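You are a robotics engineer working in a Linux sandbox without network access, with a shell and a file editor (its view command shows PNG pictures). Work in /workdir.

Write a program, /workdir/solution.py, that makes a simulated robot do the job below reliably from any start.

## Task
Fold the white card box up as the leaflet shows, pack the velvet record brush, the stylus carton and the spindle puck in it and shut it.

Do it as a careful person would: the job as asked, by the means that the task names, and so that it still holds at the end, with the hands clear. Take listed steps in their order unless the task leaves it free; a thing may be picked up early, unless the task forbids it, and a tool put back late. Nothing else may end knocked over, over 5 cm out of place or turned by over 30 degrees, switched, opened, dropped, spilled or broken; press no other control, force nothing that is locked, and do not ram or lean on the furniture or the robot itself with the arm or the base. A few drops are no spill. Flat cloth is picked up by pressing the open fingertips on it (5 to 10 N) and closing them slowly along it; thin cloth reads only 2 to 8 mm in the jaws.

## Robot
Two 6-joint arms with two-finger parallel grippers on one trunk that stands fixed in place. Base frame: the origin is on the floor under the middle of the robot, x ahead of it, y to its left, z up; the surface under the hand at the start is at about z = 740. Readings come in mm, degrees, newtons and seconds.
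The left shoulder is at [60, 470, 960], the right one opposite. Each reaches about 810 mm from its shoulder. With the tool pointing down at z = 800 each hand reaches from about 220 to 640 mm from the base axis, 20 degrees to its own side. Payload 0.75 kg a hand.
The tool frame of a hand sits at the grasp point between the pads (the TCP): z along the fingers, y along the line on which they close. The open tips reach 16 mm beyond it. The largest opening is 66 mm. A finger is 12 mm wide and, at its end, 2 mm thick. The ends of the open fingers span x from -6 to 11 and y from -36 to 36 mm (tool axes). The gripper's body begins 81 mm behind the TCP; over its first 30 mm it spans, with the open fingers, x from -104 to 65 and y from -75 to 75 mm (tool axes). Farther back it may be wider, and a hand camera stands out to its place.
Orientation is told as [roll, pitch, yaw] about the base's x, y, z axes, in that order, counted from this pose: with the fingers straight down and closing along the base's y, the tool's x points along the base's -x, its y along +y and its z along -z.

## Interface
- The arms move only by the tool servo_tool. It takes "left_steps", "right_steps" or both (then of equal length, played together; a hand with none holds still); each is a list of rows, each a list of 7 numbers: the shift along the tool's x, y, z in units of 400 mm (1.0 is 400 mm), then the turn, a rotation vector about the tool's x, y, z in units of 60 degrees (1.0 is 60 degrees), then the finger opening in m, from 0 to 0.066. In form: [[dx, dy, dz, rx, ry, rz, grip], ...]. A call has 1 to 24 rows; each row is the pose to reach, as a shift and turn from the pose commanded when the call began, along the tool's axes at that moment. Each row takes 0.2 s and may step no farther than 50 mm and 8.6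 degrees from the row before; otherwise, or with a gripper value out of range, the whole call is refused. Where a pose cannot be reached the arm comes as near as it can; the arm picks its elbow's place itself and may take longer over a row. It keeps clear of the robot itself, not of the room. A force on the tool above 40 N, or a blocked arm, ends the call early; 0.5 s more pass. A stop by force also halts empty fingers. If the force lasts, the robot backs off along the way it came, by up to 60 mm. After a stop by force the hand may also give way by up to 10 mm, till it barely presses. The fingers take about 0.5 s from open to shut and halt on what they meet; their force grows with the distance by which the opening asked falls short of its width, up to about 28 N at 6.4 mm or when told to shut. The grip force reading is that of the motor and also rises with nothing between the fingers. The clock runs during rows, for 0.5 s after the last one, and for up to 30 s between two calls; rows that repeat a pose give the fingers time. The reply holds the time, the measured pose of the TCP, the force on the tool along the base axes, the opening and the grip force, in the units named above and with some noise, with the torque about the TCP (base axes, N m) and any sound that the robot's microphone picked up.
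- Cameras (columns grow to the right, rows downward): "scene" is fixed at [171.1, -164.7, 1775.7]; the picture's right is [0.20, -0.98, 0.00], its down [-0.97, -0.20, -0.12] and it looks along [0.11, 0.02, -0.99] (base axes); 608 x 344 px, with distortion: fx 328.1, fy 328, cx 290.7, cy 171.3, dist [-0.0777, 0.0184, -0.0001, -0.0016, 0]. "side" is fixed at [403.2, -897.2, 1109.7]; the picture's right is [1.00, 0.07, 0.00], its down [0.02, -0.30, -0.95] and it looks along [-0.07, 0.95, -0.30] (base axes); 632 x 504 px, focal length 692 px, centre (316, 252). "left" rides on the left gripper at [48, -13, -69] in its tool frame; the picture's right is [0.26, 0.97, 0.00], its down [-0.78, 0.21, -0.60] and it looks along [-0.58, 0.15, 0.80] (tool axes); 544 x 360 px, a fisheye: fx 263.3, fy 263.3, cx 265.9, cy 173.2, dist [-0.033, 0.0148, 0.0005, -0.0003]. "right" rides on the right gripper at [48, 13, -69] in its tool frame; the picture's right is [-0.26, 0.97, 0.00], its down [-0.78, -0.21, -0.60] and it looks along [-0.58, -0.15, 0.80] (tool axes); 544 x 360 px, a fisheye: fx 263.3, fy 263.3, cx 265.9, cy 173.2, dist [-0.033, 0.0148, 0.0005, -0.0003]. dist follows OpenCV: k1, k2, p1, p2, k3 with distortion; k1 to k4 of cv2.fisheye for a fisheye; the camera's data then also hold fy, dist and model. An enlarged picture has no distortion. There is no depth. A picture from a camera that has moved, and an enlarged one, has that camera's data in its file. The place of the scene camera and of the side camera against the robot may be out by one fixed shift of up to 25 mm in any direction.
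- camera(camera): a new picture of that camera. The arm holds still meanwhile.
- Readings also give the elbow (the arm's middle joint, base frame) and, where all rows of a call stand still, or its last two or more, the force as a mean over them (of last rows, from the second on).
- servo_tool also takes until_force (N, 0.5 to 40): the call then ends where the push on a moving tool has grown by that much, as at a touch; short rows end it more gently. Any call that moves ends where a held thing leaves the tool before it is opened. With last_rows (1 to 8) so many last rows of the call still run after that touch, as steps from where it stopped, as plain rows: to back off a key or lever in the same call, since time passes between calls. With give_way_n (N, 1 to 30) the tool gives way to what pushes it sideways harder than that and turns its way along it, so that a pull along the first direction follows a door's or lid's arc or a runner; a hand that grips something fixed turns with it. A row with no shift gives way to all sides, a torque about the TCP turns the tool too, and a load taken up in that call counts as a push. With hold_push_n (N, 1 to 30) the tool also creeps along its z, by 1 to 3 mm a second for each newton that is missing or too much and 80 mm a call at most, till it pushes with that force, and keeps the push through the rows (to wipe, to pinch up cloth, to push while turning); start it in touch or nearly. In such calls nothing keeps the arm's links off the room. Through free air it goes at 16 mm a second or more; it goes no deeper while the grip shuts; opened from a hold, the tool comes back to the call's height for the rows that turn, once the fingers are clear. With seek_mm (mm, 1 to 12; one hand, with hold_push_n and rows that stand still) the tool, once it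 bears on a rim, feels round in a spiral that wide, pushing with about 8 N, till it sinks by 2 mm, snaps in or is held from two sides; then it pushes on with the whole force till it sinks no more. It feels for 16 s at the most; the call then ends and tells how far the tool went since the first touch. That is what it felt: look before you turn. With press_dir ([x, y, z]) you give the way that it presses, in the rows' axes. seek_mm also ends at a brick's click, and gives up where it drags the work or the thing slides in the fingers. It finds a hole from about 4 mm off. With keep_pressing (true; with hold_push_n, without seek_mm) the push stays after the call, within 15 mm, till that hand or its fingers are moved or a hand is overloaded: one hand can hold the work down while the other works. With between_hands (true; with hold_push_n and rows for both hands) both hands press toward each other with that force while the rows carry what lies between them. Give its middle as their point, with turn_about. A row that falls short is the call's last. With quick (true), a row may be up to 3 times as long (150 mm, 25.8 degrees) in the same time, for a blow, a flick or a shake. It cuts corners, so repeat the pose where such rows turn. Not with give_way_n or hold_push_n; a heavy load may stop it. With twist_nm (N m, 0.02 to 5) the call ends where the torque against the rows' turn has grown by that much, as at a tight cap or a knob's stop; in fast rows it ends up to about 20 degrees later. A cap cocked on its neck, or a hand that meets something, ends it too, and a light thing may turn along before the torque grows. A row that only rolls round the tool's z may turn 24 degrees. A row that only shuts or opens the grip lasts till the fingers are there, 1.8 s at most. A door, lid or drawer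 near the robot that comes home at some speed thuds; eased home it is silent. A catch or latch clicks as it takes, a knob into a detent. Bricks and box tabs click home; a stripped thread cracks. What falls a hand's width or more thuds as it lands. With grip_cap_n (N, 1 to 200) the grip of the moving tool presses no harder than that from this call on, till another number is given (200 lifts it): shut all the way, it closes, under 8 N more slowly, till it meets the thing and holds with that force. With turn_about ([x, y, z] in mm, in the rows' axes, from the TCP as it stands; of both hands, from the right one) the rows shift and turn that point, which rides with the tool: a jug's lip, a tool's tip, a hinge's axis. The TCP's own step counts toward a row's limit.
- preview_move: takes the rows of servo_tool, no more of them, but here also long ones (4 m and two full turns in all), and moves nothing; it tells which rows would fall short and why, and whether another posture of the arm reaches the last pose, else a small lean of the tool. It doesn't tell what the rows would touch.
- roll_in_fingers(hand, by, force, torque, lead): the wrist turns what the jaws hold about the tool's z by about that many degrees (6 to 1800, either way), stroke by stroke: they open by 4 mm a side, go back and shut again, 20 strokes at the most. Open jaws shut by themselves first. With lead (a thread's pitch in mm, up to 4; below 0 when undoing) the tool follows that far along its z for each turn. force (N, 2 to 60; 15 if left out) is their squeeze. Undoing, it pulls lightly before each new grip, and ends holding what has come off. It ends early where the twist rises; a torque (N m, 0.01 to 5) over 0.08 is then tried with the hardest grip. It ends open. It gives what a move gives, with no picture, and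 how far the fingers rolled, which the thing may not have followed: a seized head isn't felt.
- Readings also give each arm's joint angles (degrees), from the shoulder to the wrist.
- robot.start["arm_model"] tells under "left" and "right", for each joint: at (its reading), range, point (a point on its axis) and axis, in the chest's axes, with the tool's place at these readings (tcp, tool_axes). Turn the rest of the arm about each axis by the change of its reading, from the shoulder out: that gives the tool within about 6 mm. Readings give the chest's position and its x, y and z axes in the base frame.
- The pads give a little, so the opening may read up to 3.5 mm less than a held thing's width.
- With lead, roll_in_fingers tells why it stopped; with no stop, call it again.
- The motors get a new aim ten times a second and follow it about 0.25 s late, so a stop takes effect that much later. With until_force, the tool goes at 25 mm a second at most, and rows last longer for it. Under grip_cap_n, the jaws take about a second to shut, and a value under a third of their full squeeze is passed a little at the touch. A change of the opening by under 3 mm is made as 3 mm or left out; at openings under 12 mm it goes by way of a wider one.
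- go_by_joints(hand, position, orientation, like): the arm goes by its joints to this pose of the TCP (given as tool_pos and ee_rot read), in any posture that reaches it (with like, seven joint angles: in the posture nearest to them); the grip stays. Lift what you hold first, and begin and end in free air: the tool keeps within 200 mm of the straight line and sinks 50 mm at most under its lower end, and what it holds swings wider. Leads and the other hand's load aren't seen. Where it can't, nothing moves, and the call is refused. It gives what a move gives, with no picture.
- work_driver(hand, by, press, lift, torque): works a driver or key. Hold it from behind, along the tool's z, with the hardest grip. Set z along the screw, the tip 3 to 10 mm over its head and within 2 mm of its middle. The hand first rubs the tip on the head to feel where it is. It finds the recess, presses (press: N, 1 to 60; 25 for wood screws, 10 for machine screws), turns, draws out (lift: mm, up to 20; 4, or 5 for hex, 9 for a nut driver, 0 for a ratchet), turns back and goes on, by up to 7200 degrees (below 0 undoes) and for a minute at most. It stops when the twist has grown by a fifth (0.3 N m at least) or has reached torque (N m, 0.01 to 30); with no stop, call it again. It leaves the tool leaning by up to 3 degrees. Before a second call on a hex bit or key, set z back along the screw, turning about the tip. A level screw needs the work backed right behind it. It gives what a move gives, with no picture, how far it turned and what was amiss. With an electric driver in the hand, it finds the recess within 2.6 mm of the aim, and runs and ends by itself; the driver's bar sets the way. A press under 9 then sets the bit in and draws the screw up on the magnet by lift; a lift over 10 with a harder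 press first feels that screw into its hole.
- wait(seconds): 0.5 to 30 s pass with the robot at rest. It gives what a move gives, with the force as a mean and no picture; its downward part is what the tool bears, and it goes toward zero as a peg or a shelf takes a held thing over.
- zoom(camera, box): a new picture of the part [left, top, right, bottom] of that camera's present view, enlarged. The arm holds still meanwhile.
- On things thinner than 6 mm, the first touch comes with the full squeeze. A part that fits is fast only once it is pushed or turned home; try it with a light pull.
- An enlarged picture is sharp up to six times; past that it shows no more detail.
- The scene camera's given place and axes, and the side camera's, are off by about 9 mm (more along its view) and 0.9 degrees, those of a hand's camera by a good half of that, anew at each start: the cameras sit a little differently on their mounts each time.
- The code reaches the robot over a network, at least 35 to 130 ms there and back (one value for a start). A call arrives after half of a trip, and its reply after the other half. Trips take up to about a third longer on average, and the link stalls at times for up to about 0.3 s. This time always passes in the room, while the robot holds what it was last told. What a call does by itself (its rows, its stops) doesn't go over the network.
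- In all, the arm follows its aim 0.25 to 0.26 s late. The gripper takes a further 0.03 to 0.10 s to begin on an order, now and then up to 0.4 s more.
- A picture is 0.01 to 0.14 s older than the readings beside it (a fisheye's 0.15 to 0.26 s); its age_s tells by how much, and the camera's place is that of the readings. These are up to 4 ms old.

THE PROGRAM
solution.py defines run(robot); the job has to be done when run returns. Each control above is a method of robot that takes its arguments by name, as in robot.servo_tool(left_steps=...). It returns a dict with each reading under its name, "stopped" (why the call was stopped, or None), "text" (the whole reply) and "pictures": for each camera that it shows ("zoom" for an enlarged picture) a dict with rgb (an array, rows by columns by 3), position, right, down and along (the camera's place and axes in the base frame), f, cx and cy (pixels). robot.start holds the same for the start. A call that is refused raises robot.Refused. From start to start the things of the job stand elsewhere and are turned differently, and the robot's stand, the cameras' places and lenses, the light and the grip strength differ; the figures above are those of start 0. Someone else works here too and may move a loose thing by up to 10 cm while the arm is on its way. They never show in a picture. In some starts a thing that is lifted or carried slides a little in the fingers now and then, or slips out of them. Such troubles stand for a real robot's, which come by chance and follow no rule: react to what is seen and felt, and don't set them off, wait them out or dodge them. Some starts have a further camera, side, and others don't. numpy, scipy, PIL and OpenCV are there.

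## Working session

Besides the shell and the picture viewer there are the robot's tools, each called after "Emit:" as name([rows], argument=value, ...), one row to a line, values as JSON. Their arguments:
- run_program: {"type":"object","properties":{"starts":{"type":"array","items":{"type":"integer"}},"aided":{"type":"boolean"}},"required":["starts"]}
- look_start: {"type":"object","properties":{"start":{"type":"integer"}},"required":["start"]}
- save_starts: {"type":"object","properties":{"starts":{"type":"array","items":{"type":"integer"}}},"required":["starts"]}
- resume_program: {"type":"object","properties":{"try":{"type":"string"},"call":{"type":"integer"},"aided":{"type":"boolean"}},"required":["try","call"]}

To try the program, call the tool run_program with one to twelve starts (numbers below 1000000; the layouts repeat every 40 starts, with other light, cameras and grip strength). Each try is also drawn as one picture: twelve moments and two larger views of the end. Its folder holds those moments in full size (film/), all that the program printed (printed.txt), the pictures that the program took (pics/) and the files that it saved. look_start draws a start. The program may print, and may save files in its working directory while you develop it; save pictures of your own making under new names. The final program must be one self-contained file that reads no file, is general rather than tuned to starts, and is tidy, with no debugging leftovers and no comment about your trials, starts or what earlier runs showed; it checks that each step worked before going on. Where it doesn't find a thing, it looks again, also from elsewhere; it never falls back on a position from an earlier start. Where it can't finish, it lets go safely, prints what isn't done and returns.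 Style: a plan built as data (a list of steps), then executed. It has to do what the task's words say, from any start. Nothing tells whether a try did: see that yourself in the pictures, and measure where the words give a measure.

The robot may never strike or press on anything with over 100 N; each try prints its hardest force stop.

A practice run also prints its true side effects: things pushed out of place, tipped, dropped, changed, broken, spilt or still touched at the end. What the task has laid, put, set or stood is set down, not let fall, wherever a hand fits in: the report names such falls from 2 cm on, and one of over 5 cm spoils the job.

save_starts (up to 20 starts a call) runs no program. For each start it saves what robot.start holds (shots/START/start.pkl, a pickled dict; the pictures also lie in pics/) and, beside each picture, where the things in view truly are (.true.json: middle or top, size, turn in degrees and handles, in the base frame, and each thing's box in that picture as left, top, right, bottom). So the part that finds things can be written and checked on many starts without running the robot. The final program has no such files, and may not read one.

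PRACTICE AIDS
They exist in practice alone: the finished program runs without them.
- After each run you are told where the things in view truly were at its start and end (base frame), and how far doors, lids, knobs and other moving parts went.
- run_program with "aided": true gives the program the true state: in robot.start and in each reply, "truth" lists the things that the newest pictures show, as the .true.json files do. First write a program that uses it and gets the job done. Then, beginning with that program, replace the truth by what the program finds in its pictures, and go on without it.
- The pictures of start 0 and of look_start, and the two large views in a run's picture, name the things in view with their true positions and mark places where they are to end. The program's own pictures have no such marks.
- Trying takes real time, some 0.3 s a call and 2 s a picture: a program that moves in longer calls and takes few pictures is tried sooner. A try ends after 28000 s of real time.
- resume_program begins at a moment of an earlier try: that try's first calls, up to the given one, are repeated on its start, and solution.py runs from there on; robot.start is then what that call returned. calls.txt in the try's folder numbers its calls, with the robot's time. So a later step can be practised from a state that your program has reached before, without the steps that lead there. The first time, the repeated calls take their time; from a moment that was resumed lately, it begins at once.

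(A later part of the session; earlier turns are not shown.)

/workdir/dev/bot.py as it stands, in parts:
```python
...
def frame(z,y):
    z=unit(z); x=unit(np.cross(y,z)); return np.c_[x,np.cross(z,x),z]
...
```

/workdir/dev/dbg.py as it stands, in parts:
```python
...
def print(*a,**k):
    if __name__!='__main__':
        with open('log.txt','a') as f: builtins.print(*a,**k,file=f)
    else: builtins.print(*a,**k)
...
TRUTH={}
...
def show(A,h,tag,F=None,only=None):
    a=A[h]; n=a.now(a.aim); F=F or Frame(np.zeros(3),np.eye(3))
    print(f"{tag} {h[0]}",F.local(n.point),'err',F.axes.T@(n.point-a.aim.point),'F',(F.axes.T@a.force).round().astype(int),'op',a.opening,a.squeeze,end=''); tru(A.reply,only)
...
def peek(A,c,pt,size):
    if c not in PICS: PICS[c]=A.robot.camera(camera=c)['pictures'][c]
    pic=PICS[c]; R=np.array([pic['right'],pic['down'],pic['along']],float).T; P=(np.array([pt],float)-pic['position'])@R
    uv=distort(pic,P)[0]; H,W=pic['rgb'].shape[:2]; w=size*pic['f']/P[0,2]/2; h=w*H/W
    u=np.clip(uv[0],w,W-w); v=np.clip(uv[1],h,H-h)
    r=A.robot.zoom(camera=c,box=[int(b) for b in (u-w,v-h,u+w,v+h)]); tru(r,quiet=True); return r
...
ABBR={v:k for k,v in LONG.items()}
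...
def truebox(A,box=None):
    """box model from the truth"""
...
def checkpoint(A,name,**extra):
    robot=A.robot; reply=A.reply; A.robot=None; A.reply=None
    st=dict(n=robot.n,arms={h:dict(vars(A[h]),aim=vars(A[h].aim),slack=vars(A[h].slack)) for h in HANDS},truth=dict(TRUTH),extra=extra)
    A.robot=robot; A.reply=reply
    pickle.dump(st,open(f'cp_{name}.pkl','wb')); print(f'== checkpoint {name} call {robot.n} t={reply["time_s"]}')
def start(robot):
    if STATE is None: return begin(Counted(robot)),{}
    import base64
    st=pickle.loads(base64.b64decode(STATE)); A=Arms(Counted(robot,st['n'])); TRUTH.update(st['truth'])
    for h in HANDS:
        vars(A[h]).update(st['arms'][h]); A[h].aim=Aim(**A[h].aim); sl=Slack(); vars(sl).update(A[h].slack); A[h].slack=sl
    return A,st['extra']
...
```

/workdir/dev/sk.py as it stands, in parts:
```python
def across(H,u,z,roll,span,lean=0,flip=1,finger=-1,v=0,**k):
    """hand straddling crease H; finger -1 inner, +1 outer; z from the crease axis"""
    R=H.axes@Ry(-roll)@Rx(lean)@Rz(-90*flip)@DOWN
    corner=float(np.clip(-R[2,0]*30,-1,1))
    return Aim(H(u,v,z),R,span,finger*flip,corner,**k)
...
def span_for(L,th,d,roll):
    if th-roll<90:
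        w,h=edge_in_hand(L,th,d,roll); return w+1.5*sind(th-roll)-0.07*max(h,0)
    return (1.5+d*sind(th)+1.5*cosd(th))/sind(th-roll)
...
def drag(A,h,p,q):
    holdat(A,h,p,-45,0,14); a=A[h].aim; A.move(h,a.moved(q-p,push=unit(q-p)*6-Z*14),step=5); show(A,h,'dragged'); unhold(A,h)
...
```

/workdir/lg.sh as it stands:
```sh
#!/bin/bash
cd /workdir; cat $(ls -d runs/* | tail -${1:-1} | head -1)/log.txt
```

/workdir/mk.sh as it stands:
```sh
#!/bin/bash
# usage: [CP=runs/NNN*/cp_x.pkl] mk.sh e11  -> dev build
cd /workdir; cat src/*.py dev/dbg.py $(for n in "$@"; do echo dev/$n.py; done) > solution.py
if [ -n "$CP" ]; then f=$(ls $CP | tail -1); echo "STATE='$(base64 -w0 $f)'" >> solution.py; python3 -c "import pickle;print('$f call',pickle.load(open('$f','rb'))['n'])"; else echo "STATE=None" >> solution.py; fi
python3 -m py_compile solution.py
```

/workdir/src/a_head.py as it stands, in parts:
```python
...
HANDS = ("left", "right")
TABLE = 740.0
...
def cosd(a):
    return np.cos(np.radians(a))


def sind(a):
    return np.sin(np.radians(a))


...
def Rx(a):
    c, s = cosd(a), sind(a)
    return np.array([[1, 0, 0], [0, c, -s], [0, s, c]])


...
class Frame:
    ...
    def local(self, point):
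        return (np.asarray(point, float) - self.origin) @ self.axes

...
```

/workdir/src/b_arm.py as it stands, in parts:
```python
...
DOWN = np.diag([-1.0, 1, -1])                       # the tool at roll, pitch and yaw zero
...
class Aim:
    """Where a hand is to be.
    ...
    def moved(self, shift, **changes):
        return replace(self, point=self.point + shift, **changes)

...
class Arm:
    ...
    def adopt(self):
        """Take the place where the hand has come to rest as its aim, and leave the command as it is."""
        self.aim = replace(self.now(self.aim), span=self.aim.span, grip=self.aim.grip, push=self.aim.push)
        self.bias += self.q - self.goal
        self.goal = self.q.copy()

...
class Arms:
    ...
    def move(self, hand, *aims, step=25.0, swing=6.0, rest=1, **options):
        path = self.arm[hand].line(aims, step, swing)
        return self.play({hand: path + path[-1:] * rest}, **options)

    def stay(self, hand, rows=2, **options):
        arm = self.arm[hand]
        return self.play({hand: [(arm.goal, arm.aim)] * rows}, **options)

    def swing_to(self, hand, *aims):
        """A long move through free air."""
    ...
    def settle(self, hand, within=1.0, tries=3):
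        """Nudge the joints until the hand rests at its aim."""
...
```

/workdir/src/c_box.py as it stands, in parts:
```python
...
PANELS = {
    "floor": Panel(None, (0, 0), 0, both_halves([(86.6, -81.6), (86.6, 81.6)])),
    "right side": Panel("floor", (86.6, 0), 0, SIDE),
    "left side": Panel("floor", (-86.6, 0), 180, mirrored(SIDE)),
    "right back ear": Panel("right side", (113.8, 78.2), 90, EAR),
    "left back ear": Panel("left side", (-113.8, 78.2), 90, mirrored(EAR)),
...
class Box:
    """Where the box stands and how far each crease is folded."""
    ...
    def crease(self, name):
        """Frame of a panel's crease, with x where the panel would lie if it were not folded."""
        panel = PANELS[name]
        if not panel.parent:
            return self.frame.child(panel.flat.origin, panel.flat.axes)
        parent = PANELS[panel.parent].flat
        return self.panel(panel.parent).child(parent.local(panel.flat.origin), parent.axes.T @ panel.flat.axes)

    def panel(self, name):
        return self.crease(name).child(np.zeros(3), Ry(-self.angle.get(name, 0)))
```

```bash
cd /workdir && ./lg.sh
```

```text
== checkpoint s0 call 251 t=463.2
press r [-5.6 -5.   1.3] err [ 0.6 -0.  -0.2] F [-4  3 21] op 65.7 0.1 | 
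closed r [-3.3 -4.8  1.2] err [ 2.3  0.3 -0. ] F [10 -8 23] op 61.1 7.6 | box=(391, 9, 742, 6, 0) WT=0.2
rolled 48 w 58 r [ 0.4 -3.2  3.1] err [6.  1.9 1.1] F [14 -9 24] op 52.1 5.7 | IW=35.9 WT=12.1
let go r [-4.7 -4.1 10.3] err [-1.1  1.   0.2] F [-7  9 -5] op 66.0 0.1 | box=(391, 13, 742, 6, 0) IW=12.6 WT=1.3
1.3 12.6 (391, 13, 742, 6, 0)
== checkpoint s1 call 257 t=476.6
press r [-8.1 -7.2  1.5] err [ 0.3 -2.2  0. ] F [-2  2 21] op 66.0 0.0 | 
closed r [-8.1 -7.3  1.4] err [-0.  -0.1 -0.1] F [ 5 -1 22] op 60.7 4.6 | WT=1.4
```

```bash
cd /workdir && cat >> dev/sk.py <<'EOF'
def holdR(A,h,p,R,f=16):
    a=Aim(p,R,0,0,float(np.clip(-R[2,0]*30,-1,1)))
    A.swing_to(h,a.moved(Z*110)); A.move(h,a.moved(Z*10)); A.settle(h); A.move(h,a,a.moved(0,push=(0,0,-f)),step=3); show(A,h,'hold'); A[h].adopt()
def chainpt(B,fw,s,r,off=-1.5,share=.45):
    b=Box(B); b.angle.update({'front wall':fw,'wall top':s*share,'inner wall':s*(1-share)})
    return b.panel('inner wall')(r,0,off)
def raise_front(A,h,box,s0):
    B=box.frame; N=['FW','WT','IW','RS','LS','RFE','LFE']
    def P(fw,s,lean,span=0,m=10,share=.3):
        R=B.axes@Rx(lean)@DOWN; face=90+25-lean
        if fw+s<face: p=chainpt(B,fw,s,52,share=share)+B.axes@np.array([0,cosd(face),-sind(face)])*m
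        else: p=chainpt(B,fw,s,52-m,share=share)
        return Aim(p-B.axes@Y*1.3+B.axes@X*0,R,span,1,0)
    a=P(0,s0,40); a.point[2]=max(a.point[2],TABLE+3)
    A.swing_to(h,a.moved(-B.axes@Y*25+Z*70)); A.move(h,a.moved(-B.axes@Y*12+Z*3)); A.settle(h); show(A,h,'before',B,N)
    A.move(h,a,step=4); show(A,h,'touch',B,N)
    for fw,s,lean in ((3,s0+12,40),(15,s0+17,35),(30,s0+20,28),(50,40,18),(70,48,8),(90,58,0)):
        A.move(h,P(fw,s,lean),step=8); show(A,h,f'{fw},{s:.0f}',B,N)
    checkpoint(A,'up')
def roll_over(A,h,box):
    B=box.frame; N=['FW','WT','IW','RS','LS','RFE','LFE']; R=B.axes@DOWN
    def Q(s,gap,r=40,**k):
        p=chainpt(B,90,s,r,share=.5); y=B.local(p)[1]
        return Aim(p,R,min(y+83.1+gap,66),1,0,**k)
    a=Q(62,15); A.move(h,*[replace(a,span=w) for w in np.linspace(0,a.span,10)[1:]]); show(A,h,'open',B,N)
    for s,gap in ((75,12),(90,10),(105,8),(120,5),(135,2),(150,0),(165,0),(175,0)):
        A.move(h,Q(s,gap),step=5,rest=2); show(A,h,f'{s}',B,N)
    A.move(h,Q(180,0,grip=0),rest=5); show(A,h,'squeeze',B,N)
    A.move(h,Q(180,0).moved(B.axes@Y*12,span=34),rest=3); show(A,h,'open',B,N)
    A.move(h,A[h].aim.moved(Z*90)); show(A,h,'up',B,N)
EOF
cat > dev/e14.py <<'EOF'
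def run(robot):
    A,_=start(robot); box=truebox(A)
    A.move('right',A['right'].aim.moved(Z*80)); A.swing_to('right',Aim(box.frame(0,-230,120),DOWN,0))
    holdR(A,'left',box.frame(0,40,3),box.frame.axes@Rx(-32)@DOWN); truebox(A,box); checkpoint(A,'held')
    raise_front(A,'right',box,TRUTH['IW']+TRUTH['WT'])
    roll_over(A,'right',box); checkpoint(A,'rolled'); A.robot.camera(camera='right'); peek(A,'side',box.frame(0,-40,20),300)
EOF
CP='runs/034*/cp_s1.pkl' ./mk.sh sk e14
```

```text
runs/034_start8/cp_s1.pkl call 257
```

Emit:
resume_program(try="034_start8", call=257, aided=true)

```text
start 8: the program ran to its end; ended at 518 s after 24 calls; force stops 1, the hardest at 43 N; side effects: care box is still touched; care box inner is still touched; picture: runs/035_start8/film.png
truly, at the start (base frame, mm): white card box middle [343.0, 69.0, 741.0], turned 3.0 degrees; velvet record brush middle [423.0, -366.0, 750.0], turned -64.0 degrees; white card box inside top [342.0, 71.0, 743.0], turned 3.0 degrees; stylus carton middle [437.0, -241.0, 749.0], turned 93.0 degrees; spindle puck middle [465.0, -150.0, 748.0], turned 19.0 degrees; white card box back wall middle [336.0, 177.0, 741.0], turned to -0.0 degrees (shut 90.0, open 0.0); white card box left side middle [230.0, 62.0, 741.0], turned to -0.0 degrees (shut 90.0, open 0.0); white card box right side middle [456.0, 76.0, 741.0], turned to -0.0 degrees (shut 90.0, open 0.0); white card box front wall middle [349.0, -39.0, 741.0], turned to -0.0 degrees (shut 90.0, open 0.0); white card box left back ear middle [223.0, 170.0, 741.0], turned to 0.0 degrees (shut 90.0, open 0.0); white card box right back ear middle [449.0, 183.0, 741.0], turned to 0.0 degrees (shut 90.0, open 0.0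); white card box wall top middle [351.0, -69.0, 741.0], turned to -0.0 degrees (shut 90.0, open 0.0); white card box left front ear middle [236.0, -45.0, 741.0], turned to -0.0 degrees (shut 90.0, open 0.0); white card box right front ear middle [462.0, -32.0, 741.0], turned to -0.0 degrees (shut 90.0, open 0.0); white card box inner wall middle [352.0, -98.0, 741.0], turned to -0.0 degrees (shut 90.0, open 0.0); white card box lid middle [330.0, 280.0, 741.0], turned to 0.0 degrees (shut 90.0, open 0.0)
truly, at the end (base frame, mm): white card box middle [391.0, 14.0, 741.0], turned 6.0 degrees; velvet record brush middle [423.0, -366.0, 750.0], turned -64.0 degrees; white card box inside top [391.0, 16.0, 743.0], turned 6.0 degrees; stylus carton middle [433.0, -262.0, 749.0], turned 119.0 degrees; spindle puck middle [330.0, -300.0, 748.0], turned 19.0 degrees; white card box inner wall middle [396.0, -34.0, 802.0], turned to 62.7 degrees (shut 90.0, open 0.0); white card box wall top middle [399.0, -61.0, 798.0], turned to 20.4 degrees (shut 90.0, open 0.0); white card box front wall middle [400.0, -65.0, 768.0], turned to 94.7 degrees (shut 90.0, open 0.0); white card box back wall middle [380.0, 122.0, 741.0], turned to 0.0 degrees (shut 90.0, open 0.0); white card box right back ear middle [446.0, 102.0, 774.0], turned to 82.8 degrees (shut 90.0, open 0.0); white card box right front ear middle [464.0, -45.0, 773.0], turned to 114.5 degrees (shut 90.0, open 0.0); white card box left back ear middle [319.0, 88.0, 774.0], turned to 83.2 degrees (shut 90.0, open 0.0); white card box left front ear middle [333.0, -59.0, 773.0], turned to 114.0 degrees (shut 90.0, open 0.0); white card box right side middle [483.0, 24.0, 768.0], turned to 77.6 degrees (shut 90.0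, open 0.0); white card box left side middle [300.0, 4.0, 768.0], turned to 77.4 degrees (shut 90.0, open 0.0); white card box lid middle [369.0, 224.0, 741.0], turned to -0.0 degrees (shut 90.0, open 0.0)
truly, parts that move: white card box back wall turns from 90 (shut) to 0 (open) degrees: -0 at the start, -0 to -0 on the way, 0 at the end; white card box left side turns from 90 (shut) to 0 (open) degrees: -0 at the start, -0 to 77.4 on the way, 77.4 at the end; white card box right side turns from 90 (shut) to 0 (open) degrees: -0 at the start, -0 to 77.6 on the way, 77.6 at the end; white card box front wall turns from 90 (shut) to 0 (open) degrees: -0 at the start, -0.1 to 95.9 on the way, 94.7 at the end; white card box left back ear turns from 90 (shut) to 0 (open) degrees: 0 at the start, 0 to 83.4 on the way, 83.2 at the end; white card box right back ear turns from 90 (shut) to 0 (open) degrees: 0 at the start, 0 to 83 on the way, 82.8 at the end; white card box wall top turns from 90 (shut) to 0 (open) degrees: -0 at the start, -0 to 20.4 on the way, 20.4 at the end; white card box left front ear turns from 90 (shut) to 0 (open) degrees: -0 at the start, -0 to 114 on the way, 114 at the end
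```

```bash
cd /workdir && ./lg.sh
```

```text
hold l [389.4  51.7 743.5] err [ 2.2 -1.   0.5] F [ 3 -4 15] op 0.0 4.9 | box=(392, 13, 741, 6, 0)
== checkpoint held call 265 t=488.5
before r [  -0.1 -203.4    5.7] err [-0.1 -0.4 -0.7] F [-7 -3  5] op 0.0 18.7 | box=(391, 13, 741, 6, 0) IW=12.6 WT=1.3 RS=73.0 LS=75.2 FW=0.0 RFE=80.5 LFE=84.4
touch r [  -0.6 -190.8    2.2] err [-0.6  0.2 -1.1] F [-5 -2  4] op 0.0 18.5 | IW=12.6 WT=1.3 FW=0.0 RS=73.0 LS=75.2 RFE=80.5 LFE=84.4
3,26 r [   1.7 -187.8   18.8] err [ 1.7 -1.6 -0.9] F [ 5  0 -7] op 0.0 17.7 | IW=16.0 WT=4.0 FW=2.0 RS=73.0 LS=75.2 RFE=80.5 LFE=84.4
15,31 r [   0.6 -178.6   42.9] err [ 0.6 -2.8 -1.5] F [ 1 -3 -6] op 0.0 18.6 | IW=21.7 WT=8.0 FW=10.9 RS=73.0 LS=75.2 RFE=80.5 LFE=84.4
30,34 r [   0.7 -161.2   66.3] err [ 0.7 -3.4 -2.1] F [-1 -3 -7] op 0.0 18.2 | IW=27.8 WT=11.8 FW=22.1 RS=73.0 LS=75.2 RFE=80.5 LFE=84.4
50,40 r [   1.7 -126.5   89.5] err [ 1.7 -3.6 -0.7] F [-9 -9  1] op 0.0 18.4 | IW=31.4 WT=14.1 FW=43.2 RS=73.0 RFE=80.5 LS=75.2 LFE=84.4
70,48 r [  2.2 -85.2  96.7] err [ 2.2 -1.9  0.8] F [-10 -10   0] op 0.0 18.5 | IW=27.1 WT=11.6 FW=72.2 RFE=83.3 RS=73.0 LFE=84.4 LS=75.2
90,58 r [  1.8 -49.4  85.5] err [ 1.8 -3.3  1. ] F [-12 -15   2] op 0.0 18.9 | IW=28.8 WT=13.4 FW=95.0 RFE=106.8 LFE=110.0 RS=73.0 LS=74.7
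== checkpoint up call 274 t=505.9
open r [  2.3 -42.1  87.2] err [2.3 1.5 6.7] F [12 11  2] op 54.8 0.1 | IW=33.1 WT=15.5 FW=94.5 RFE=104.2 LFE=105.2 RS=71.9 LS=73.0
75 r [  2.3 -37.8  77.5] err [2.3 1.6 5.8] F [ -8 -10   6] op 54.8 0.0 | IW=43.9 WT=18.1 FW=95.0 RFE=107.1 LFE=106.7 RS=72.6 LS=73.0
90 r [  2.5 -34.6  71.1] err [ 2.5  2.3 10.2] F [-13 -12  10] op 56.4 0.0 | box=(391, 14, 741, 6, 0) IW=52.3 WT=18.2 FW=95.8 RFE=110.6 LFE=110.5 RS=74.0 LS=74.1
105 r [  2.7 -33.5  68. ] err [ 2.7  3.9 18.2] F [ 1  0 20] op 52.1 0.0 | IW=56.8 WT=18.1 FW=95.9 RFE=112.3 LFE=112.3 RS=74.9 LS=74.9
120 r [  2.7 -33.4  65.6] err [ 2.7  7.1 26.3] F [-9 -9 24] op 48.5 0.1 | IW=60.9 WT=17.6 FW=95.8 RFE=113.4 LFE=113.4 RS=75.7 LS=75.7
135 r [  3.1 -33.3  63.7] err [ 3.1 12.9 33.7] F [-6 -1 27] op 38.6 0.1 | IW=64.9 WT=17.1 FW=95.4 RFE=113.9 LFE=113.8 RS=76.6 LS=76.6
STOPPED stopped in row 5 (right hand): the force on the tool passed its limit at 43 N (the readings are from after the stop); the commanded pose is now the measured one
```

```bash
cd /workdir && grep -h -E "shut|dwell|rest|let go" runs/028*/log.txt runs/029*/log.txt runs/030*/log.txt | cut -c1-170; grep -l "RS=1[3-9][0-9]" runs/*/log.txt
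```

```text
let go l [-6.1 50.2 10.2] err [-0.6  0.6  0.4] F [-11   9   2] op 66.0 0.1 | box=(366, 68, 742, 5, 0) RS=11.2
let go l [-7.6 48.8 10.6] err [ 0.3 -1.4  0.5] F [-10  10   3] op 66.0 0.1 | box=(358, 65, 742, 5, 0) RS=24.1 RBE=0.6 LBE=1.3
let go l [-10.7  50.4   9.9] err [ 1.2 -1.   0.2] F [-9  9  2] op 65.7 0.1 | box=(343, 61, 742, 5, 0) RS=33.5 LBE=0.8
shut w 11 l [-15.3  51.3   2.4] err [2.1 0.7 0.6] F [ 4 -2 21] op 10.9 13.9 | RS=138.9 RBE=-8.4 RFE=-8.5
dwell l [-15.5  51.4   2.4] err [1.9 0.8 0.6] F [ 2  5 19] op 10.6 14.7 | RS=140.5 RBE=-12.0 RFE=-12.0
let go l [-14.   49.7   9.7] err [ 1.4 -0.9 -0.1] F [-9 10  2] op 66.0 0.1 | box=(343, 60, 742, 5, 0) RS=78.6 RBE=0.5 RFE=0.4
rest l [-34.1  48.9  96. ] err [-1.1 -1.1  1. ] F [ 1 -1 -6] op 66.0 0.0 | RS=78.6
let go l [-5.7 30.3 10.9] err [-0.3  0.8  1.8] F [-5 13 -5] op 65.7 0.0 | box=(393, 58, 742, 7, 0) LS=11.4
let go l [ -6.2 -44.8   9.4] err [-1.4  1.6 -0.2] F [-5 10 -5] op 65.7 0.0 | box=(411, 61, 742, 8, 0) LS=11.5
let go l [ -7.4 -44.2  10.6] err [1.  0.8 0.7] F [-5 10 -5] op 66.0 0.2 | box=(414, 61, 742, 8, 0) LS=28.8 LW=1.1
let go l [-12.3 -44.9  10.3] err [ 1.2 -0.   0.5] F [-4 12 -5] op 65.7 0.1 | box=(415, 61, 742, 7, 0) LS=42.2
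shut w 14 l [-17.3 -46.4   3.9] err [ 4.4 -1.1  1.7] F [ 1  1 18] op 10.6 2.5 | LS=136.3 LBE=-3.6 LFE=-3.6
dwell l [-17.4 -46.4   3.8] err [ 4.3 -1.   1.6] F [ 1  1 19] op 10.6 2.5 | LS=136.3
let go l [-19.5 -45.3  10.8] err [0.2 0.1 0.6] F [-5 11 -6] op 65.7 0.0 | box=(420, 62, 742, 8, 0) LS=76.9 LBE=-1.0 LFE=-1.0
rest l [-33.  -45.1  96.1] err [-0.  -0.1  1.1] F [ 0  0 -6] op 65.7 0.0 | LS=76.9
let go l [-13.8   0.5  10.1] err [-1.4  1.2 -0.3] F [-6  5 -6] op 66.0 0.1 | box=(420, 62, 742, 8, 0) LW=16.5
let go l [-16.3  -0.2  11. ] err [ 2.4 -0.6  0.4] F [-6  6 -6] op 65.3 0.1 | box=(423, 62, 742, 7, 0) LW=39.6 FL=0.7 BW=0.1 RS=77.1
shut w 6 l [-26.3   0.9   2.8] err [1.2 0.6 1. ] F [10 -6 21] op 9.2 14.6 | LW=159.8
dwell l [-26.4   0.9   2.8] err [1.1 0.6 1. ] F [ 9 -4 20] op 9.2 14.8 | LW=159.9
let go l [-24.6   0.4  11.1] err [0.9 0.  1.2] F [-5  4 -4] op 66.0 0.0 | LW=91.9
rest l [-33.9  -0.8  95.1] err [-0.9 -0.8  0.1] F [ 0 -1 -8] op 66.0 0.1 | LW=91.9
runs/020_start8/log.txt
runs/021_start8/log.txt
runs/028_start8/log.txt
```

```bash
cd /workdir && tail -22 runs/020*/log.txt | cut -c1-170; echo; tail -32 runs/021*/log.txt | cut -c1-170; cat dev/e12.py dev/e13.py
```

```text
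hold r [345.7 -34.8 743.1] err [-1.3 -1.9  0.1] rot [-0.1  0.2 -0.2] F [ 3  4 24] op 0.0 18.0 | 
beside l [55.8 -1.5 25.6] err [ 0.8 -1.5  0.6] rot [-0.3 -0.2  0. ] F [  9 -11  -3] op 20.1 0.6 | RS=32.5
40 l [45.1 -1.5 28.1] err [ 5.1 -1.5  3.1] rot [-0.4 -0.6  0.4] F [12 -9 -4] op 20.5 0.1 | RS=36.1
30 l [39.9 -1.6 34.1] err [ 9.9 -1.6  9.1] rot [-1.  -1.4  0.6] F [13 -8 -2] op 20.8 1.5 | box=(341, 72, 741, 3, 0) RS=44.5
20 l [28.1 -1.6 32.5] err [ 8.1 -1.6  7.5] rot [-0.7 -1.2  0.3] F [11 -8 -2] op 20.5 1.4 | box=(341, 72, 742, 3, 0) RS=60.2
10 l [17.2 -1.4 36.1] err [ 7.2 -1.4  4.1] rot [-0.6 -0.9  0.5] F [11 -9 -4] op 20.5 1.0 | RS=72.6
0 l [ 9.  -1.3 37.8] err [ 9.  -1.3  5.8] rot [-0.6 -1.1  0.7] F [12 -8 -2] op 20.8 1.4 | RS=82.6
105 l [-3.1 -0.9 42.9] err [ 7.3 -0.9  2.7] rot [-0.2 -1.   0.2] F [ 12 -10  -6] op 20.8 1.9 | box=(340, 72, 744, 3, 1) FW=1.4 RS=97.8 LFE=1.4 BW=-1.6 LID=-0.5
back l [26.3 -0.  38.5] err [ 4.  -0.   3.8] rot [-0.2 -0.8 -0.4] F [-7  9  2] op 20.1 0.6 | box=(340, 72, 743, 3, 1) FW=0.9 RS=63.3 BW=-1.1
120 l [-9.2  0.3 42.1] err [10.8  0.3  6. ] rot [-0.4 -1.2  0.3] F [11 -6 -2] op 20.8 2.2 | box=(340, 72, 742, 3, 0) FW=-0.0 RS=105.9 BW=-0.1 LID=0.1
back l [28.6 -0.5 36.5] err [ 2.9 -0.5  4.3] rot [ 0.  -0.7 -0.4] F [-8  8  2] op 20.1 0.3 | RS=60.2
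135 l [-18.6  -1.1  37.5] err [ 9.7 -1.1  7.7] rot [-0.7 -1.3  0.5] F [10 -5  0] op 20.5 1.9 | box=(340, 72, 741, 3, 0) RS=120.4
back l [27.7 -1.4 36.5] err [ 2.5 -1.4  3.9] rot [-0.2 -0.6 -0.5] F [-8  8  3] op 20.1 0.1 | box=(340, 72, 742, 3, 0) RS=62.3
150 l [-24.9  -3.   30.1] err [ 9.7 -3.   8.6] rot [-1.1 -1.4  0.5] F [2 2 7] op 20.5 1.1 | box=(340, 72, 741, 3, 0) RS=134.3
back l [18.8 -1.3 41.7] err [ 2.5 -1.3  3.7] rot [-0.1 -0.6 -0.2] F [-8  8  1] op 20.1 0.1 | box=(340, 72, 742, 3, 0) RS=72.2 RFE=-0.4
160 l [-25.3  -4.2  27.7] err [12.3 -4.2 12.6] rot [-1.6 -1.6  0.7] F [ 5  0 11] op 20.5 1.1 | box=(340, 72, 741, 3, 0) RS=136.9 RFE=-2.2 RBE=-1.7
back l [12.1 -1.3 43.8] err [ 2.4 -1.3  3.5] rot [-0.1 -0.6 -0.3] F [-8  7  1] op 20.1 0.3 | box=(340, 72, 742, 3, 0) RS=79.7 RBE=-1.2 RFE=-1.2
170 l [-24.2  -5.8  25.4] err [15.2 -5.8 16.9] rot [-1.6 -2.1  0.5] F [ 5  0 13] op 20.8 1.5 | box=(340, 72, 741, 3, 0) RS=138.7 RFE=-4.5 RBE=-4.2
back l [ 5.4 -2.1 44.9] err [ 2.6 -2.1  3.5] rot [-0.1 -0.6 -0.3] F [-8  8  2] op 20.1 0.1 | box=(340, 72, 742, 3, 0) RS=86.9 RBE=-1.1 RFE=-1.1

hold r [335.8 -35.3 743.1] err [-1.3 -1.9  0.1] rot [-0.4  0.1  0.3] F [-2 -2 23] op 0.0 18.0 | 
beside l [49.6 -0.3 26.8] err [-0.4 -0.3  1.8] rot [ 0.   0.2 -0. ] F [-2  1 -5] op 39.6 0.1 | RS=44.0
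110 l [-6.   0.4 44.3] err [8.4 0.4 3.3] rot [-0.2 -0.7  0.6] F [12 -7 -4] op 40.3 1.4 | RS=101.4 BW=-0.5
   rest l [45.3 -0.6 34. ] err [ 0.3 -0.6  4. ] rot [-0.1 -0.4 -0.2] F [-9  8  3] op 39.6 0.0 | RS=50.9 LFE=1.4
125 l [-15.    0.5  40. ] err [9.1 0.5 4.1] rot [-0.2 -0.8  0.4] F [13 -7 -5] op 40.3 2.2 | box=(340, 72, 743, 3, 1) FW=1.0 RS=115.8 BW=-1.4 LID=-0.4
   rest l [45.9 -0.3 33.4] err [ 0.9 -0.3  3.4] rot [-0.3 -0.  -0.2] F [-10   7   2] op 39.6 0.0 | box=(340, 72, 742, 3, 0) FW=0.0 RS=58.2 BW=-0.2
150 l [-26.9  -2.   31.4] err [ 9.4 -2.   8.9] rot [-1.  -1.2  0.5] F [5 0 7] op 39.9 1.4 | box=(340, 72, 741, 3, 0) RS=134.9 RFE=-0.5 LID=0.0
   rest l [45.6 -0.  34. ] err [ 0.6 -0.   4. ] rot [-0.2 -0.5 -0.1] F [-7  8  2] op 39.6 0.1 | box=(340, 72, 742, 3, 0) RS=69.1 RBE=-0.9 RFE=-1.2
150 l [-27.3  -2.2  31.2] err [ 9.  -2.2  8.7] rot [-1.1 -0.9  0.6] F [4 0 8] op 39.9 1.3 | box=(340, 72, 741, 3, 0) RS=135.8
   rest l [45.5  0.6 33.5] err [0.5 0.6 3.5] rot [-0.  -0.4  0. ] F [-9  7  2] op 39.6 0.0 | box=(340, 72, 742, 3, 0) RS=73.5 RBE=-1.3
150 l [-27.7  -2.2  31.8] err [ 8.7 -2.2  9.3] rot [-1.2 -1.   0.9] F [3 2 8] op 39.9 1.1 | box=(340, 72, 741, 3, 0) RS=135.7 RFE=-1.6
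waited l [-29.8  -2.2  29.2] err [ 6.6 -2.2  6.7] rot [-0.9 -0.8  0.6] F [1 1 8] op 39.9 0.9 | RS=139.9 RFE=-7.7 RBE=-7.9
   rest l [46.1 -0.2 33.4] err [ 1.1 -0.2  3.4] rot [-0.2 -0.3 -0.3] F [-8  8  3] op 39.6 0.2 | box=(340, 72, 742, 3, 0) RS=77.3 RBE=-0.8 RFE=-0.9
150 l [-27.9  -2.9  31.7] err [ 8.5 -2.9  9.2] rot [-1.2 -0.8  0.4] F [3 0 7] op 39.9 1.0 | box=(340, 72, 741, 3, 0) RS=135.6 RFE=-1.4 RBE=-1.2
   rest l [45.7 -0.3 33.7] err [ 0.7 -0.3  3.7] rot [-0.2 -0.4 -0.3] F [-9  7  2] op 39.6 0.5 | box=(340, 72, 742, 3, 0) RS=78.4
180 l [-25.5  -7.   23.6] err [16.5 -7.  22.1] rot [-2.1 -2.4  0.5] F [ 3  5 17] op 40.3 1.6 | box=(340, 72, 741, 3, 0) RS=142.1 RFE=-10.5 RBE=-10.6
   rest l [45.  -1.1 34.2] err [-0.  -1.1  4.2] rot [-0.2 -0.2 -0.3] F [-9  7  2] op 39.6 0.2 | box=(340, 73, 742, 3, 0) RS=78.4 RBE=-1.1 RFE=-1.0
180 l [-26.   -6.8  24. ] err [16.  -6.8 22.5] rot [-2.2 -2.1  0.7] F [ 5  3 19] op 39.9 0.8 | box=(340, 73, 741, 3, 0) RS=141.7 RFE=-9.8 RBE=-9.9
waited l [-28.6  -6.7  19.9] err [13.4 -6.7 18.4] rot [-2.1 -1.9  0.4] F [ 3  4 16] op 39.9 1.0 | RS=149.4 RFE=-32.5 RBE=-32.9
   rest l [44.7 -0.7 34.5] err [-0.3 -0.7  4.5] rot [-0.  -0.2 -0.1] F [-9  7  3] op 39.6 0.6 | box=(340, 73, 742, 3, 0) RS=78.3 RBE=-15.8 RFE=-15.6
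 | RS=74.2
opened l [67.1 -0.8 28.9] err [-2.9 -0.8  3.9] rot [-0.   0.1 -0.3] F [-12   8   3] op 39.9 0.6 | box=(341, 72, 742, 3, 0) RS=43.8 RBE=-4.6 RFE=-3.6
opened l [72.2 -2.4 23. ] err [ 2.2 -2.4  8. ] rot [-0.4 -0.7  0. ] F [-2  2  5] op 39.6 0.5 | RS=31.0 RBE=-2.4 RFE=-2.3
rest l [69.4  0.4 89.8] err [-0.6  0.4 -0.2] rot [ 0.   0.1 -0.3] F [ 0  0 -6] op 39.6 0.2 | RS=58.7 RFE=-6.9 RBE=-7.0
def run(robot):
    A=begin(robot); B=boxnow(A,.3); h='left'; a=A[h]
    H=B.child([86.6,30,0],np.eye(3))
    holdat(A,'right',B(-10,-105,3),65,25)
    G=lambda u,z,roll=0,span=40: hinge_aim(H,u,z,roll,span,lean=-15,finger=1)
    arc=lambda r,t,**k: G(r*cosd(t),1.5+r*sind(t),**k)
    A.move(h,G(50,80),G(50,25)); A.settle(h); show(A,h,'beside',H,['RS'])
    def out():
        A.move(h,*[arc(42,x) for x in np.arange(t,40,-10)],G(45,30)); show(A,h,'   rest',H,['RS'])
    for t,wait in ((110,0),(125,0),(150,0),(150,0),(150,20),(150,0),(180,0),(180,20)):
        A.move(h,G(30,25),*[arc(42,x) for x in np.arange(60,t+1,5)]); show(A,h,t,H,['RS'])
        if wait: A.take(robot.wait(seconds=wait)); show(A,h,'waited',H,['RS'])
        out()
    A.take(robot.wait(seconds=30)); tru(A.reply,['RS'])
    A.move(h,G(45,80),G(-20,80),G(-20,30),G(70,25)); show(A,h,'opened',H,['RS'])
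    A.move(h,G(70,15)); show(A,h,'opened',H,['RS'])
    A.move(h,G(70,90)); show(A,h,'rest',H,['RS'])
def run(robot):
    A=begin(robot); B=boxnow(A,.3)
    A.swing_to('left',Aim(B(0,250,200),DOWN,66))
    holdat(A,'right',B(0,60,3),65,30); B=boxnow(A,.3); peek(A,'scene',B(0,220,0),400)
    H,L=hframe(B,'RW'); lift(A,'left',H,L,name='RW'); overfold(A,'left',H,L,178,name='RW')
    A.take(robot.wait(seconds=20)); tru(A.reply,['RW'])
    B=boxnow(A,.3);peek(A,'scene',B(0,220,0),400)
    H,L=hframe(B,'FL'); lift(A,'left',H,L,name='FL'); overfold(A,'left',H,L,178,name='FL')
    A.take(robot.wait(seconds=20)); tru(A.reply,['FL'])
    peek(A,'side',B(0,220,30),400)
```

```bash
cd /workdir
cat >> dev/sk.py <<'EOF'
def finish(A,h,H,name,th0,goal=158,roll=45,d=44,press=20,hard=30,v=0,**k):
    a=A[h]; L=PANELS[name].length; P0=(0,0,-press); P=H.axes@[-2,0,-press]
    d=min(66-L*cosd(th0)-1.5*sind(th0)-4,d)
    G=lambda *x,**kk: across(H,*x,v=v,**k,**kk); N=[ABBR[name]]
    A.move(h,G(-d,70,0,66),G(-d,6,0,66),step=15); A.settle(h)
    A.move(h,G(-d,1.5,0,66),G(-d,1.5,0,66,push=P0),step=3); show(A,h,'press',H,N); a.adopt()
    u,v,z=H.local(a.aim.point); d=-u; z+=1.2*sind(roll)
    A.move(h,G(u,z,roll,66,push=P),swing=4); show(A,h,'rolled',H,N)
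    w0=span_for(L,136,d,roll); w1=span_for(L,goal,d,roll)
    A.move(h,*[G(u,z,roll,x,push=P) for x in np.linspace(66,w0,8)[1:]],rest=2); show(A,h,f'shut w {w0:.0f}',H,N)
    PH=H.axes@[-6,0,-hard]
    A.move(h,*[G(u,z,roll,x,push=PH) for x in np.linspace(w0,w1,4)[1:]],rest=2); show(A,h,f'shut w {w1:.0f}',H,N)
    for _ in range(4):
        A.stay(h,12); show(A,h,f'dwell',H,N)
    A.move(h,*[G(u,z,roll,x,push=P0) for x in np.linspace(w1,66,int((66-w1)/6)+2)[1:]],G(u,z,roll,66),G(u,z+4,roll-6,66),G(u+2,z+8,0,66),G(u+6,z+80,0,66))
    show(A,h,'let go',H,N); a.bias[:]=0
EOF
cat dev/e15.py dev/e16.py | head -50
cat > dev/e14.py <<'EOF'
def run(robot):
    A,_=start(robot); box=truebox(A)
    for h in HANDS: print(h,A[h].aim.point)
    A.swing_to('right',Aim(box.frame(0,-260,150),DOWN,66))
    H=box.crease('left side'); A.swing_to('left',across(H,-40,95,0,66,v=-45,flip=-1))
    finish(A,'left',H,'left side',TRUTH['LS'],v=-45,flip=-1); truebox(A,box)
    H=box.crease('right side'); A.swing_to('left',across(H,-40,95,0,66,v=50))
    finish(A,'left',H,'right side',TRUTH['RS'],v=50); truebox(A,box); checkpoint(A,'sides')
EOF
CP='runs/030*/cp_placed.pkl' ./mk.sh sk e14
```

```text
def test(A,h,box,name,press,cap,bias,r0=-2.5,roll=28,**k):
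    truebox(A,box); H=box.crease(name); a=A[h]; L=PANELS[name].length; P=H.axes@[-bias,0,0]; d=min(66-L-4.5,40); N=[ABBR[name]]
    G=lambda *x,**kk: across(H,*x,**k,**kk); print('--',name,press,cap,bias,r0)
    HP=lambda: dict(hold_push_n=press,press_dir=(forward(h,a.sent).axes.T@-Z).tolist())
    A.move(h,G(-d,7,r0,66),step=20); A.settle(h)
    A.move(h,G(-d,1.5,r0,66),step=3); show(A,h,'touch',H)
    A.stay(h,6,**HP()); show(A,h,'press',H); print(A.reply['text'][-600:] if bias==0 else '')
    A.stay(h,3); show(A,h,'plain',H)
    A.stay(h,6,**HP()); show(A,h,'press',H)
    u,_,z=H.local(a.now(a.aim).point); w=L-u
    A.move(h,G(u,z,r0,66),G(u,z,r0,66),*[G(u,z,r0,w,grip=w-8,push=P)]*4,grip_cap_n=cap,**HP()); show(A,h,'closed',H,N)
    for r in (6,16,roll):
        th,w=stuck(L,0,-u,r0,r); A.move(h,G(u,z,r,w,grip=w-8,push=P),swing=2,**HP()); show(A,h,f'rolled {th:.0f} w {w:.0f}',H,N)
    A.move(h,G(u,z,r,66,push=P),G(u,z,r,66),G(u,z+16,0,66),grip_cap_n=200); show(A,h,'up',H,N); A.anchor(h)
def run(robot):
    A,_=start(robot); box=truebox(A)
    A.swing_to('left',across(box.crease('right wing'),-8,95,0,66)); A.robot.camera(camera='left')
    test(A,'left',box,'right wing',14,9.5,0)
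    A.swing_to('left',across(box.crease('right wing'),-8,95,0,66))
    A.swing_to('left',across(box.crease('flap'),-8,95,0,66)); A.robot.camera(camera='left')
    test(A,'left',box,'flap',18,12,3)
def run(robot):
    A=begin(Counted(robot),{h:np.zeros(6) for h in HANDS}); rng=np.random.default_rng(1); D=[]
    def log():
        D.append({h:dict(q=A[h].q.copy(),sent=A[h].sent.copy(),goal=A[h].goal.copy(),way=A[h].way.copy(),F=A[h].force,T=np.array(A.reply[h+'_torque'])) for h in HANDS})
    for k in range(16):
        aims={}
        for h,s in zip(HANDS,(1,-1)):
            while True:
                p=np.array([rng.uniform(300,470),s*rng.uniform(170,340),rng.uniform(850,930)]); R=turn([*rng.uniform(-28,28,2),0])@Rz(rng.uniform(-80,80))@DOWN
                if k%3==0: p[1]=s*rng.uniform(0,60) if (k//3)%2==(s>0) else s*380
                a=Aim(p,R,66); q=A[h].solve(a)
                if q is not None and q[4]>20 and np.linalg.norm(a.tool(0,0,-200)-SHOULDER[h])<585: break
            aims[h]=a
        A.play({h:A[h].sweep([aims[h]]) for h in HANDS}); log()
        for d in ([0,0,-20],[0,0,-6],rng.normal(0,4,3),rng.normal(0,10,3)):
            try: A.play({h:A[h].line([A[h].aim.moved(np.array(d,float))],20,6) for h in HANDS}); log()
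            except Trouble: pass
    pickle.dump(D,open('data.pkl','wb'))
runs/030_start8/cp_placed.pkl call 104
```

Emit:
resume_program(try="030_start8", call=104, aided=true)

```text
start 8: the program crashed; ended at 216 s after 8 calls; force stops 0; side effects: care box is still touched; care box left side is still touched; picture: runs/036_start8/film.png
truly, at the start (base frame, mm): white card box middle [343.0, 69.0, 741.0], turned 3.0 degrees; velvet record brush middle [423.0, -366.0, 750.0], turned -64.0 degrees; white card box inside top [342.0, 71.0, 743.0], turned 3.0 degrees; stylus carton middle [437.0, -241.0, 749.0], turned 93.0 degrees; spindle puck middle [465.0, -150.0, 748.0], turned 19.0 degrees; white card box back wall middle [336.0, 177.0, 741.0], turned to -0.0 degrees (shut 90.0, open 0.0); white card box left side middle [230.0, 62.0, 741.0], turned to -0.0 degrees (shut 90.0, open 0.0); white card box right side middle [456.0, 76.0, 741.0], turned to -0.0 degrees (shut 90.0, open 0.0); white card box front wall middle [349.0, -39.0, 741.0], turned to -0.0 degrees (shut 90.0, open 0.0); white card box left back ear middle [223.0, 170.0, 741.0], turned to 0.0 degrees (shut 90.0, open 0.0); white card box right back ear middle [449.0, 183.0, 741.0], turned to 0.0 degrees (shut 90.0, open 0.0); white card box wall top middle [351.0, -69.0, 741.0], turned to -0.0 degrees (shut 90.0, open 0.0); white card box left front ear middle [236.0, -45.0, 741.0], turned to -0.0 degrees (shut 90.0, open 0.0); white card box right front ear middle [462.0, -32.0, 741.0], turned to -0.0 degrees (shut 90.0, open 0.0); white card box inner wall middle [352.0, -98.0, 741.0], turned to -0.0 degrees (shut 90.0, open 0.0); white card box lid middle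 [330.0, 280.0, 741.0], turned to 0.0 degrees (shut 90.0, open 0.0)
truly, at the end (base frame, mm): white card box middle [391.0, 33.0, 741.0], turned 6.0 degrees; velvet record brush middle [423.0, -366.0, 750.0], turned -64.0 degrees; white card box inside top [391.0, 35.0, 743.0], turned 6.0 degrees; stylus carton middle [433.0, -262.0, 749.0], turned 119.0 degrees; spindle puck middle [330.0, -300.0, 748.0], turned 19.0 degrees; white card box left side middle [307.0, 24.0, 768.0], turned to 94.2 degrees (shut 90.0, open 0.0); white card box left back ear middle [296.0, 131.0, 768.0], turned to -1.0 degrees (shut 90.0, open 0.0); white card box back wall middle [380.0, 141.0, 741.0], turned to 0.0 degrees (shut 90.0, open 0.0); white card box left front ear middle [317.0, -83.0, 768.0], turned to -1.0 degrees (shut 90.0, open 0.0); white card box right side middle [483.0, 42.0, 768.0], turned to 77.5 degrees (shut 90.0, open 0.0); white card box right back ear middle [472.0, 149.0, 767.0], turned to 0.4 degrees (shut 90.0, open 0.0); white card box front wall middle [402.0, -75.0, 742.0], turned to 0.0 degrees (shut 90.0, open 0.0); white card box lid middle [370.0, 243.0, 742.0], turned to -0.0 degrees (shut 90.0, open 0.0); white card box left lid wing middle [268.0, 236.0, 742.0], turned to 1.3 degrees (shut 90.0, open 0.0); white card box inner wall middle [408.0, -134.0, 742.0], turned to 0.0 degrees (shut 90.0, open 0.0); white card box wall top middle [405.0, -105.0, 742.0], turned to -0.0 degrees (shut 90.0, open 0.0)
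truly, parts that move: white card box back wall turns from 90 (shut) to 0 (open) degrees: -0 at the start, -0 to -0 on the way, 0 at the end; white card box left side turns from 90 (shut) to 0 (open) degrees: -0 at the start, -0 to 94.2 on the way, 94.2 at the end; white card box right side turns from 90 (shut) to 0 (open) degrees: -0 at the start, -0 to 77.5 on the way, 77.5 at the end; white card box front wall turns from 90 (shut) to 0 (open) degrees: -0 at the start, -0 to -0 on the way, 0 at the end; white card box left back ear turns from 90 (shut) to 0 (open) degrees: 0 at the start, -1 to 0 on the way, -1 at the end; white card box right back ear turns from 90 (shut) to 0 (open) degrees: 0 at the start, 0 to 0.4 on the way, 0.4 at the end; white card box wall top turns from 90 (shut) to 0 (open) degrees: -0 at the start, -0 to -0 on the way, -0 at the end; white card box left front ear turns from 90 (shut) to 0 (open) degrees: -0 at the start, -1 to -0 on the way, -1 at the end
Traceback (most recent call last):
  File "solution.py", line 712, in run
    finish(A,'left',H,'left side',TRUTH['LS'],v=-45,flip=-1); truebox(A,box)
    ~~~~~~^^^^^^^^^^^^^^^^^^^^^^^^^^^^^^^^^^^^^^^^^^^^^^^^^^
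  File "solution.py", line 700, in finish
    A.move(h,*[G(u,z,roll,x,push=P) for x in np.linspace(66,w0,8)[1:]],rest=2); show(A,h,f'shut w {w0:.0f}',H,N)
    ~~~~~~^^^^^^^^^^^^^^^^^^^^^^^^^^^^^^^^^^^^^^^^^^^^^^^^^^^^^^^^^^^^^^^^^^^^
  File "solution.py", line 374, in move
    path = self.arm[hand].line(aims, step, swing)
  File "solution.py", line 296, in line
    raise Trouble(f"the {self.hand} hand does not reach {aims[-1].point.round()}")
<run_path>.Trouble: the left hand does not reach [345.  73. 743.]
```

```bash
cd /workdir && ./lg.sh
```

```text
left [391.4  63.4 853.2]
right [ 330. -300.  834.]
press l [-44.3 -44.3   0.9] err [-0.3  0.7 -0.6] F [-4 11 22] op 65.7 0.2 | box=(391, 33, 741, 6, 0) LS=76.8
rolled l [-44.4 -43.7   3.3] err [-0.1  0.6  1.6] F [ 6 -6 16] op 64.4 0.0 | LS=94.2
```

```bash
cd /workdir && cat > dev/e14.py <<'EOF'
def run(robot):
    A,_=start(robot); box=truebox(A)
    A.swing_to('right',Aim(box.frame(0,-260,150),DOWN,66)); A.swing_to('left',Aim(box.frame(0,50,130),DOWN,66))
    drag(A,'left',box.frame(0,50,3),box.frame(-25,62,3)); truebox(A,box); checkpoint(A,'pre')
    H=box.crease('left side'); A.swing_to('left',across(H,-40,95,0,66,v=-45,flip=-1))
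    finish(A,'left',H,'left side',TRUTH['LS'],v=-45,flip=-1); truebox(A,box)
    H=box.crease('right side'); A.swing_to('left',across(H,-40,95,0,66,v=45))
    finish(A,'left',H,'right side',TRUTH['RS'],v=45); truebox(A,box); checkpoint(A,'sides')
EOF
CP='runs/029*/cp_ls.pkl' ./mk.sh sk e14
```

```text
runs/029_start8/cp_ls.pkl call 88
```

Emit:
resume_program(try="029_start8", call=88, aided=true)

```text
start 8: the program ran to its end; ended at 199 s after 18 calls; force stops 1, the hardest at 40 N; side effects: care box is still touched; care box left side is still touched; picture: runs/037_start8/film.png
truly, at the start (base frame, mm): white card box middle [343.0, 69.0, 741.0], turned 3.0 degrees; velvet record brush middle [423.0, -366.0, 750.0], turned -64.0 degrees; white card box inside top [342.0, 71.0, 743.0], turned 3.0 degrees; stylus carton middle [437.0, -241.0, 749.0], turned 93.0 degrees; spindle puck middle [465.0, -150.0, 748.0], turned 19.0 degrees; white card box back wall middle [336.0, 177.0, 741.0], turned to -0.0 degrees (shut 90.0, open 0.0); white card box left side middle [230.0, 62.0, 741.0], turned to -0.0 degrees (shut 90.0, open 0.0); white card box right side middle [456.0, 76.0, 741.0], turned to -0.0 degrees (shut 90.0, open 0.0); white card box front wall middle [349.0, -39.0, 741.0], turned to -0.0 degrees (shut 90.0, open 0.0); white card box left back ear middle [223.0, 170.0, 741.0], turned to 0.0 degrees (shut 90.0, open 0.0); white card box right back ear middle [449.0, 183.0, 741.0], turned to 0.0 degrees (shut 90.0, open 0.0); white card box wall top middle [351.0, -69.0, 741.0], turned to -0.0 degrees (shut 90.0, open 0.0); white card box left front ear middle [236.0, -45.0, 741.0], turned to -0.0 degrees (shut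 90.0, open 0.0); white card box right front ear middle [462.0, -32.0, 741.0], turned to -0.0 degrees (shut 90.0, open 0.0); white card box inner wall middle [352.0, -98.0, 741.0], turned to -0.0 degrees (shut 90.0, open 0.0); white card box lid middle [330.0, 280.0, 741.0], turned to 0.0 degrees (shut 90.0, open 0.0)
truly, at the end (base frame, mm): white card box middle [396.0, 71.0, 742.0], turned 8.0 degrees; velvet record brush middle [423.0, -366.0, 750.0], turned -64.0 degrees; white card box inside top [396.0, 73.0, 743.0], turned 8.0 degrees; stylus carton middle [437.0, -241.0, 749.0], turned 93.0 degrees; spindle puck middle [465.0, -150.0, 748.0], turned 19.0 degrees; white card box left side middle [332.0, 62.0, 757.0], turned to 143.8 degrees (shut 90.0, open 0.0); white card box left back ear middle [311.0, 166.0, 765.0], turned to -19.8 degrees (shut 90.0, open 0.0); white card box back wall middle [381.0, 179.0, 742.0], turned to 0.0 degrees (shut 90.0, open 0.0); white card box right side middle [488.0, 84.0, 768.0], turned to 77.5 degrees (shut 90.0, open 0.0); white card box right back ear middle [473.0, 190.0, 767.0], turned to 0.4 degrees (shut 90.0, open 0.0); white card box left front ear middle [340.0, -43.0, 765.0], turned to -19.9 degrees (shut 90.0, open 0.0); white card box front wall middle [411.0, -36.0, 742.0], turned to 0.1 degrees (shut 90.0, open 0.0); white card box lid middle [367.0, 281.0, 742.0], turned to -0.1 degrees (shut 90.0, open 0.0); white card box left lid wing middle [265.0, 270.0, 742.0], turned to 1.3 degrees (shut 90.0, open 0.0); white card box wall top middle [415.0, -66.0, 742.0], turned to 0.1 degrees (shut 90.0, open 0.0); white card box inner wall middle [419.0, -95.0, 742.0], turned to 0.1 degrees (shut 90.0,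 open 0.0)
truly, parts that move: white card box back wall turns from 90 (shut) to 0 (open) degrees: -0 at the start, -0.4 to -0 on the way, 0 at the end; white card box left side turns from 90 (shut) to 0 (open) degrees: -0 at the start, -0 to 143.8 on the way, 143.8 at the end; white card box right side turns from 90 (shut) to 0 (open) degrees: -0 at the start, -0 to 77.5 on the way, 77.5 at the end; white card box front wall turns from 90 (shut) to 0 (open) degrees: -0 at the start, -0 to 0.1 on the way, 0.1 at the end; white card box left back ear turns from 90 (shut) to 0 (open) degrees: 0 at the start, -19.8 to 0 on the way, -19.8 at the end; white card box right back ear turns from 90 (shut) to 0 (open) degrees: 0 at the start, 0 to 0.4 on the way, 0.4 at the end; white card box wall top turns from 90 (shut) to 0 (open) degrees: -0 at the start, -0 to 0.1 on the way, 0.1 at the end; white card box left front ear turns from 90 (shut) to 0 (open) degrees: -0 at the start, -19.9 to -0 on the way, -19.9 at the end
```

```bash
cd /workdir && ./lg.sh
```

```text
hold l [412.5 111.9 743. ] err [-0.5  0.1 -0. ] F [ 1  0 16] op 0.0 19.2 | box=(420, 62, 741, 8, 0) BW=0.0
dragged l [387.  121.2 743.1] err [0.8 0.7 0.1] F [11 -7 11] op 0.0 19.2 | box=(395, 71, 741, 8, 0)
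== checkpoint pre call 97 t=182.9
press l [-44.4 -46.5   1.2] err [-0.4 -1.5 -0.3] F [ 0 -2 22] op 66.0 0.0 | box=(395, 71, 741, 8, 0) LS=76.8
rolled l [-44.4 -45.9   3.3] err [-0.   0.6  1.3] F [ 6 -5 16] op 64.4 0.0 | LS=94.6
shut w 31 l [-38.6 -48.    3.3] err [ 5.8 -1.5  1.3] F [ 15 -12  21] op 28.4 0.1 | box=(395, 72, 741, 8, 0) LS=131.9
STOPPED stopped in row 4 (left hand): the force on the tool passed its limit at 40 N (the readings are from after the stop); the commanded pose is now the measured one
```

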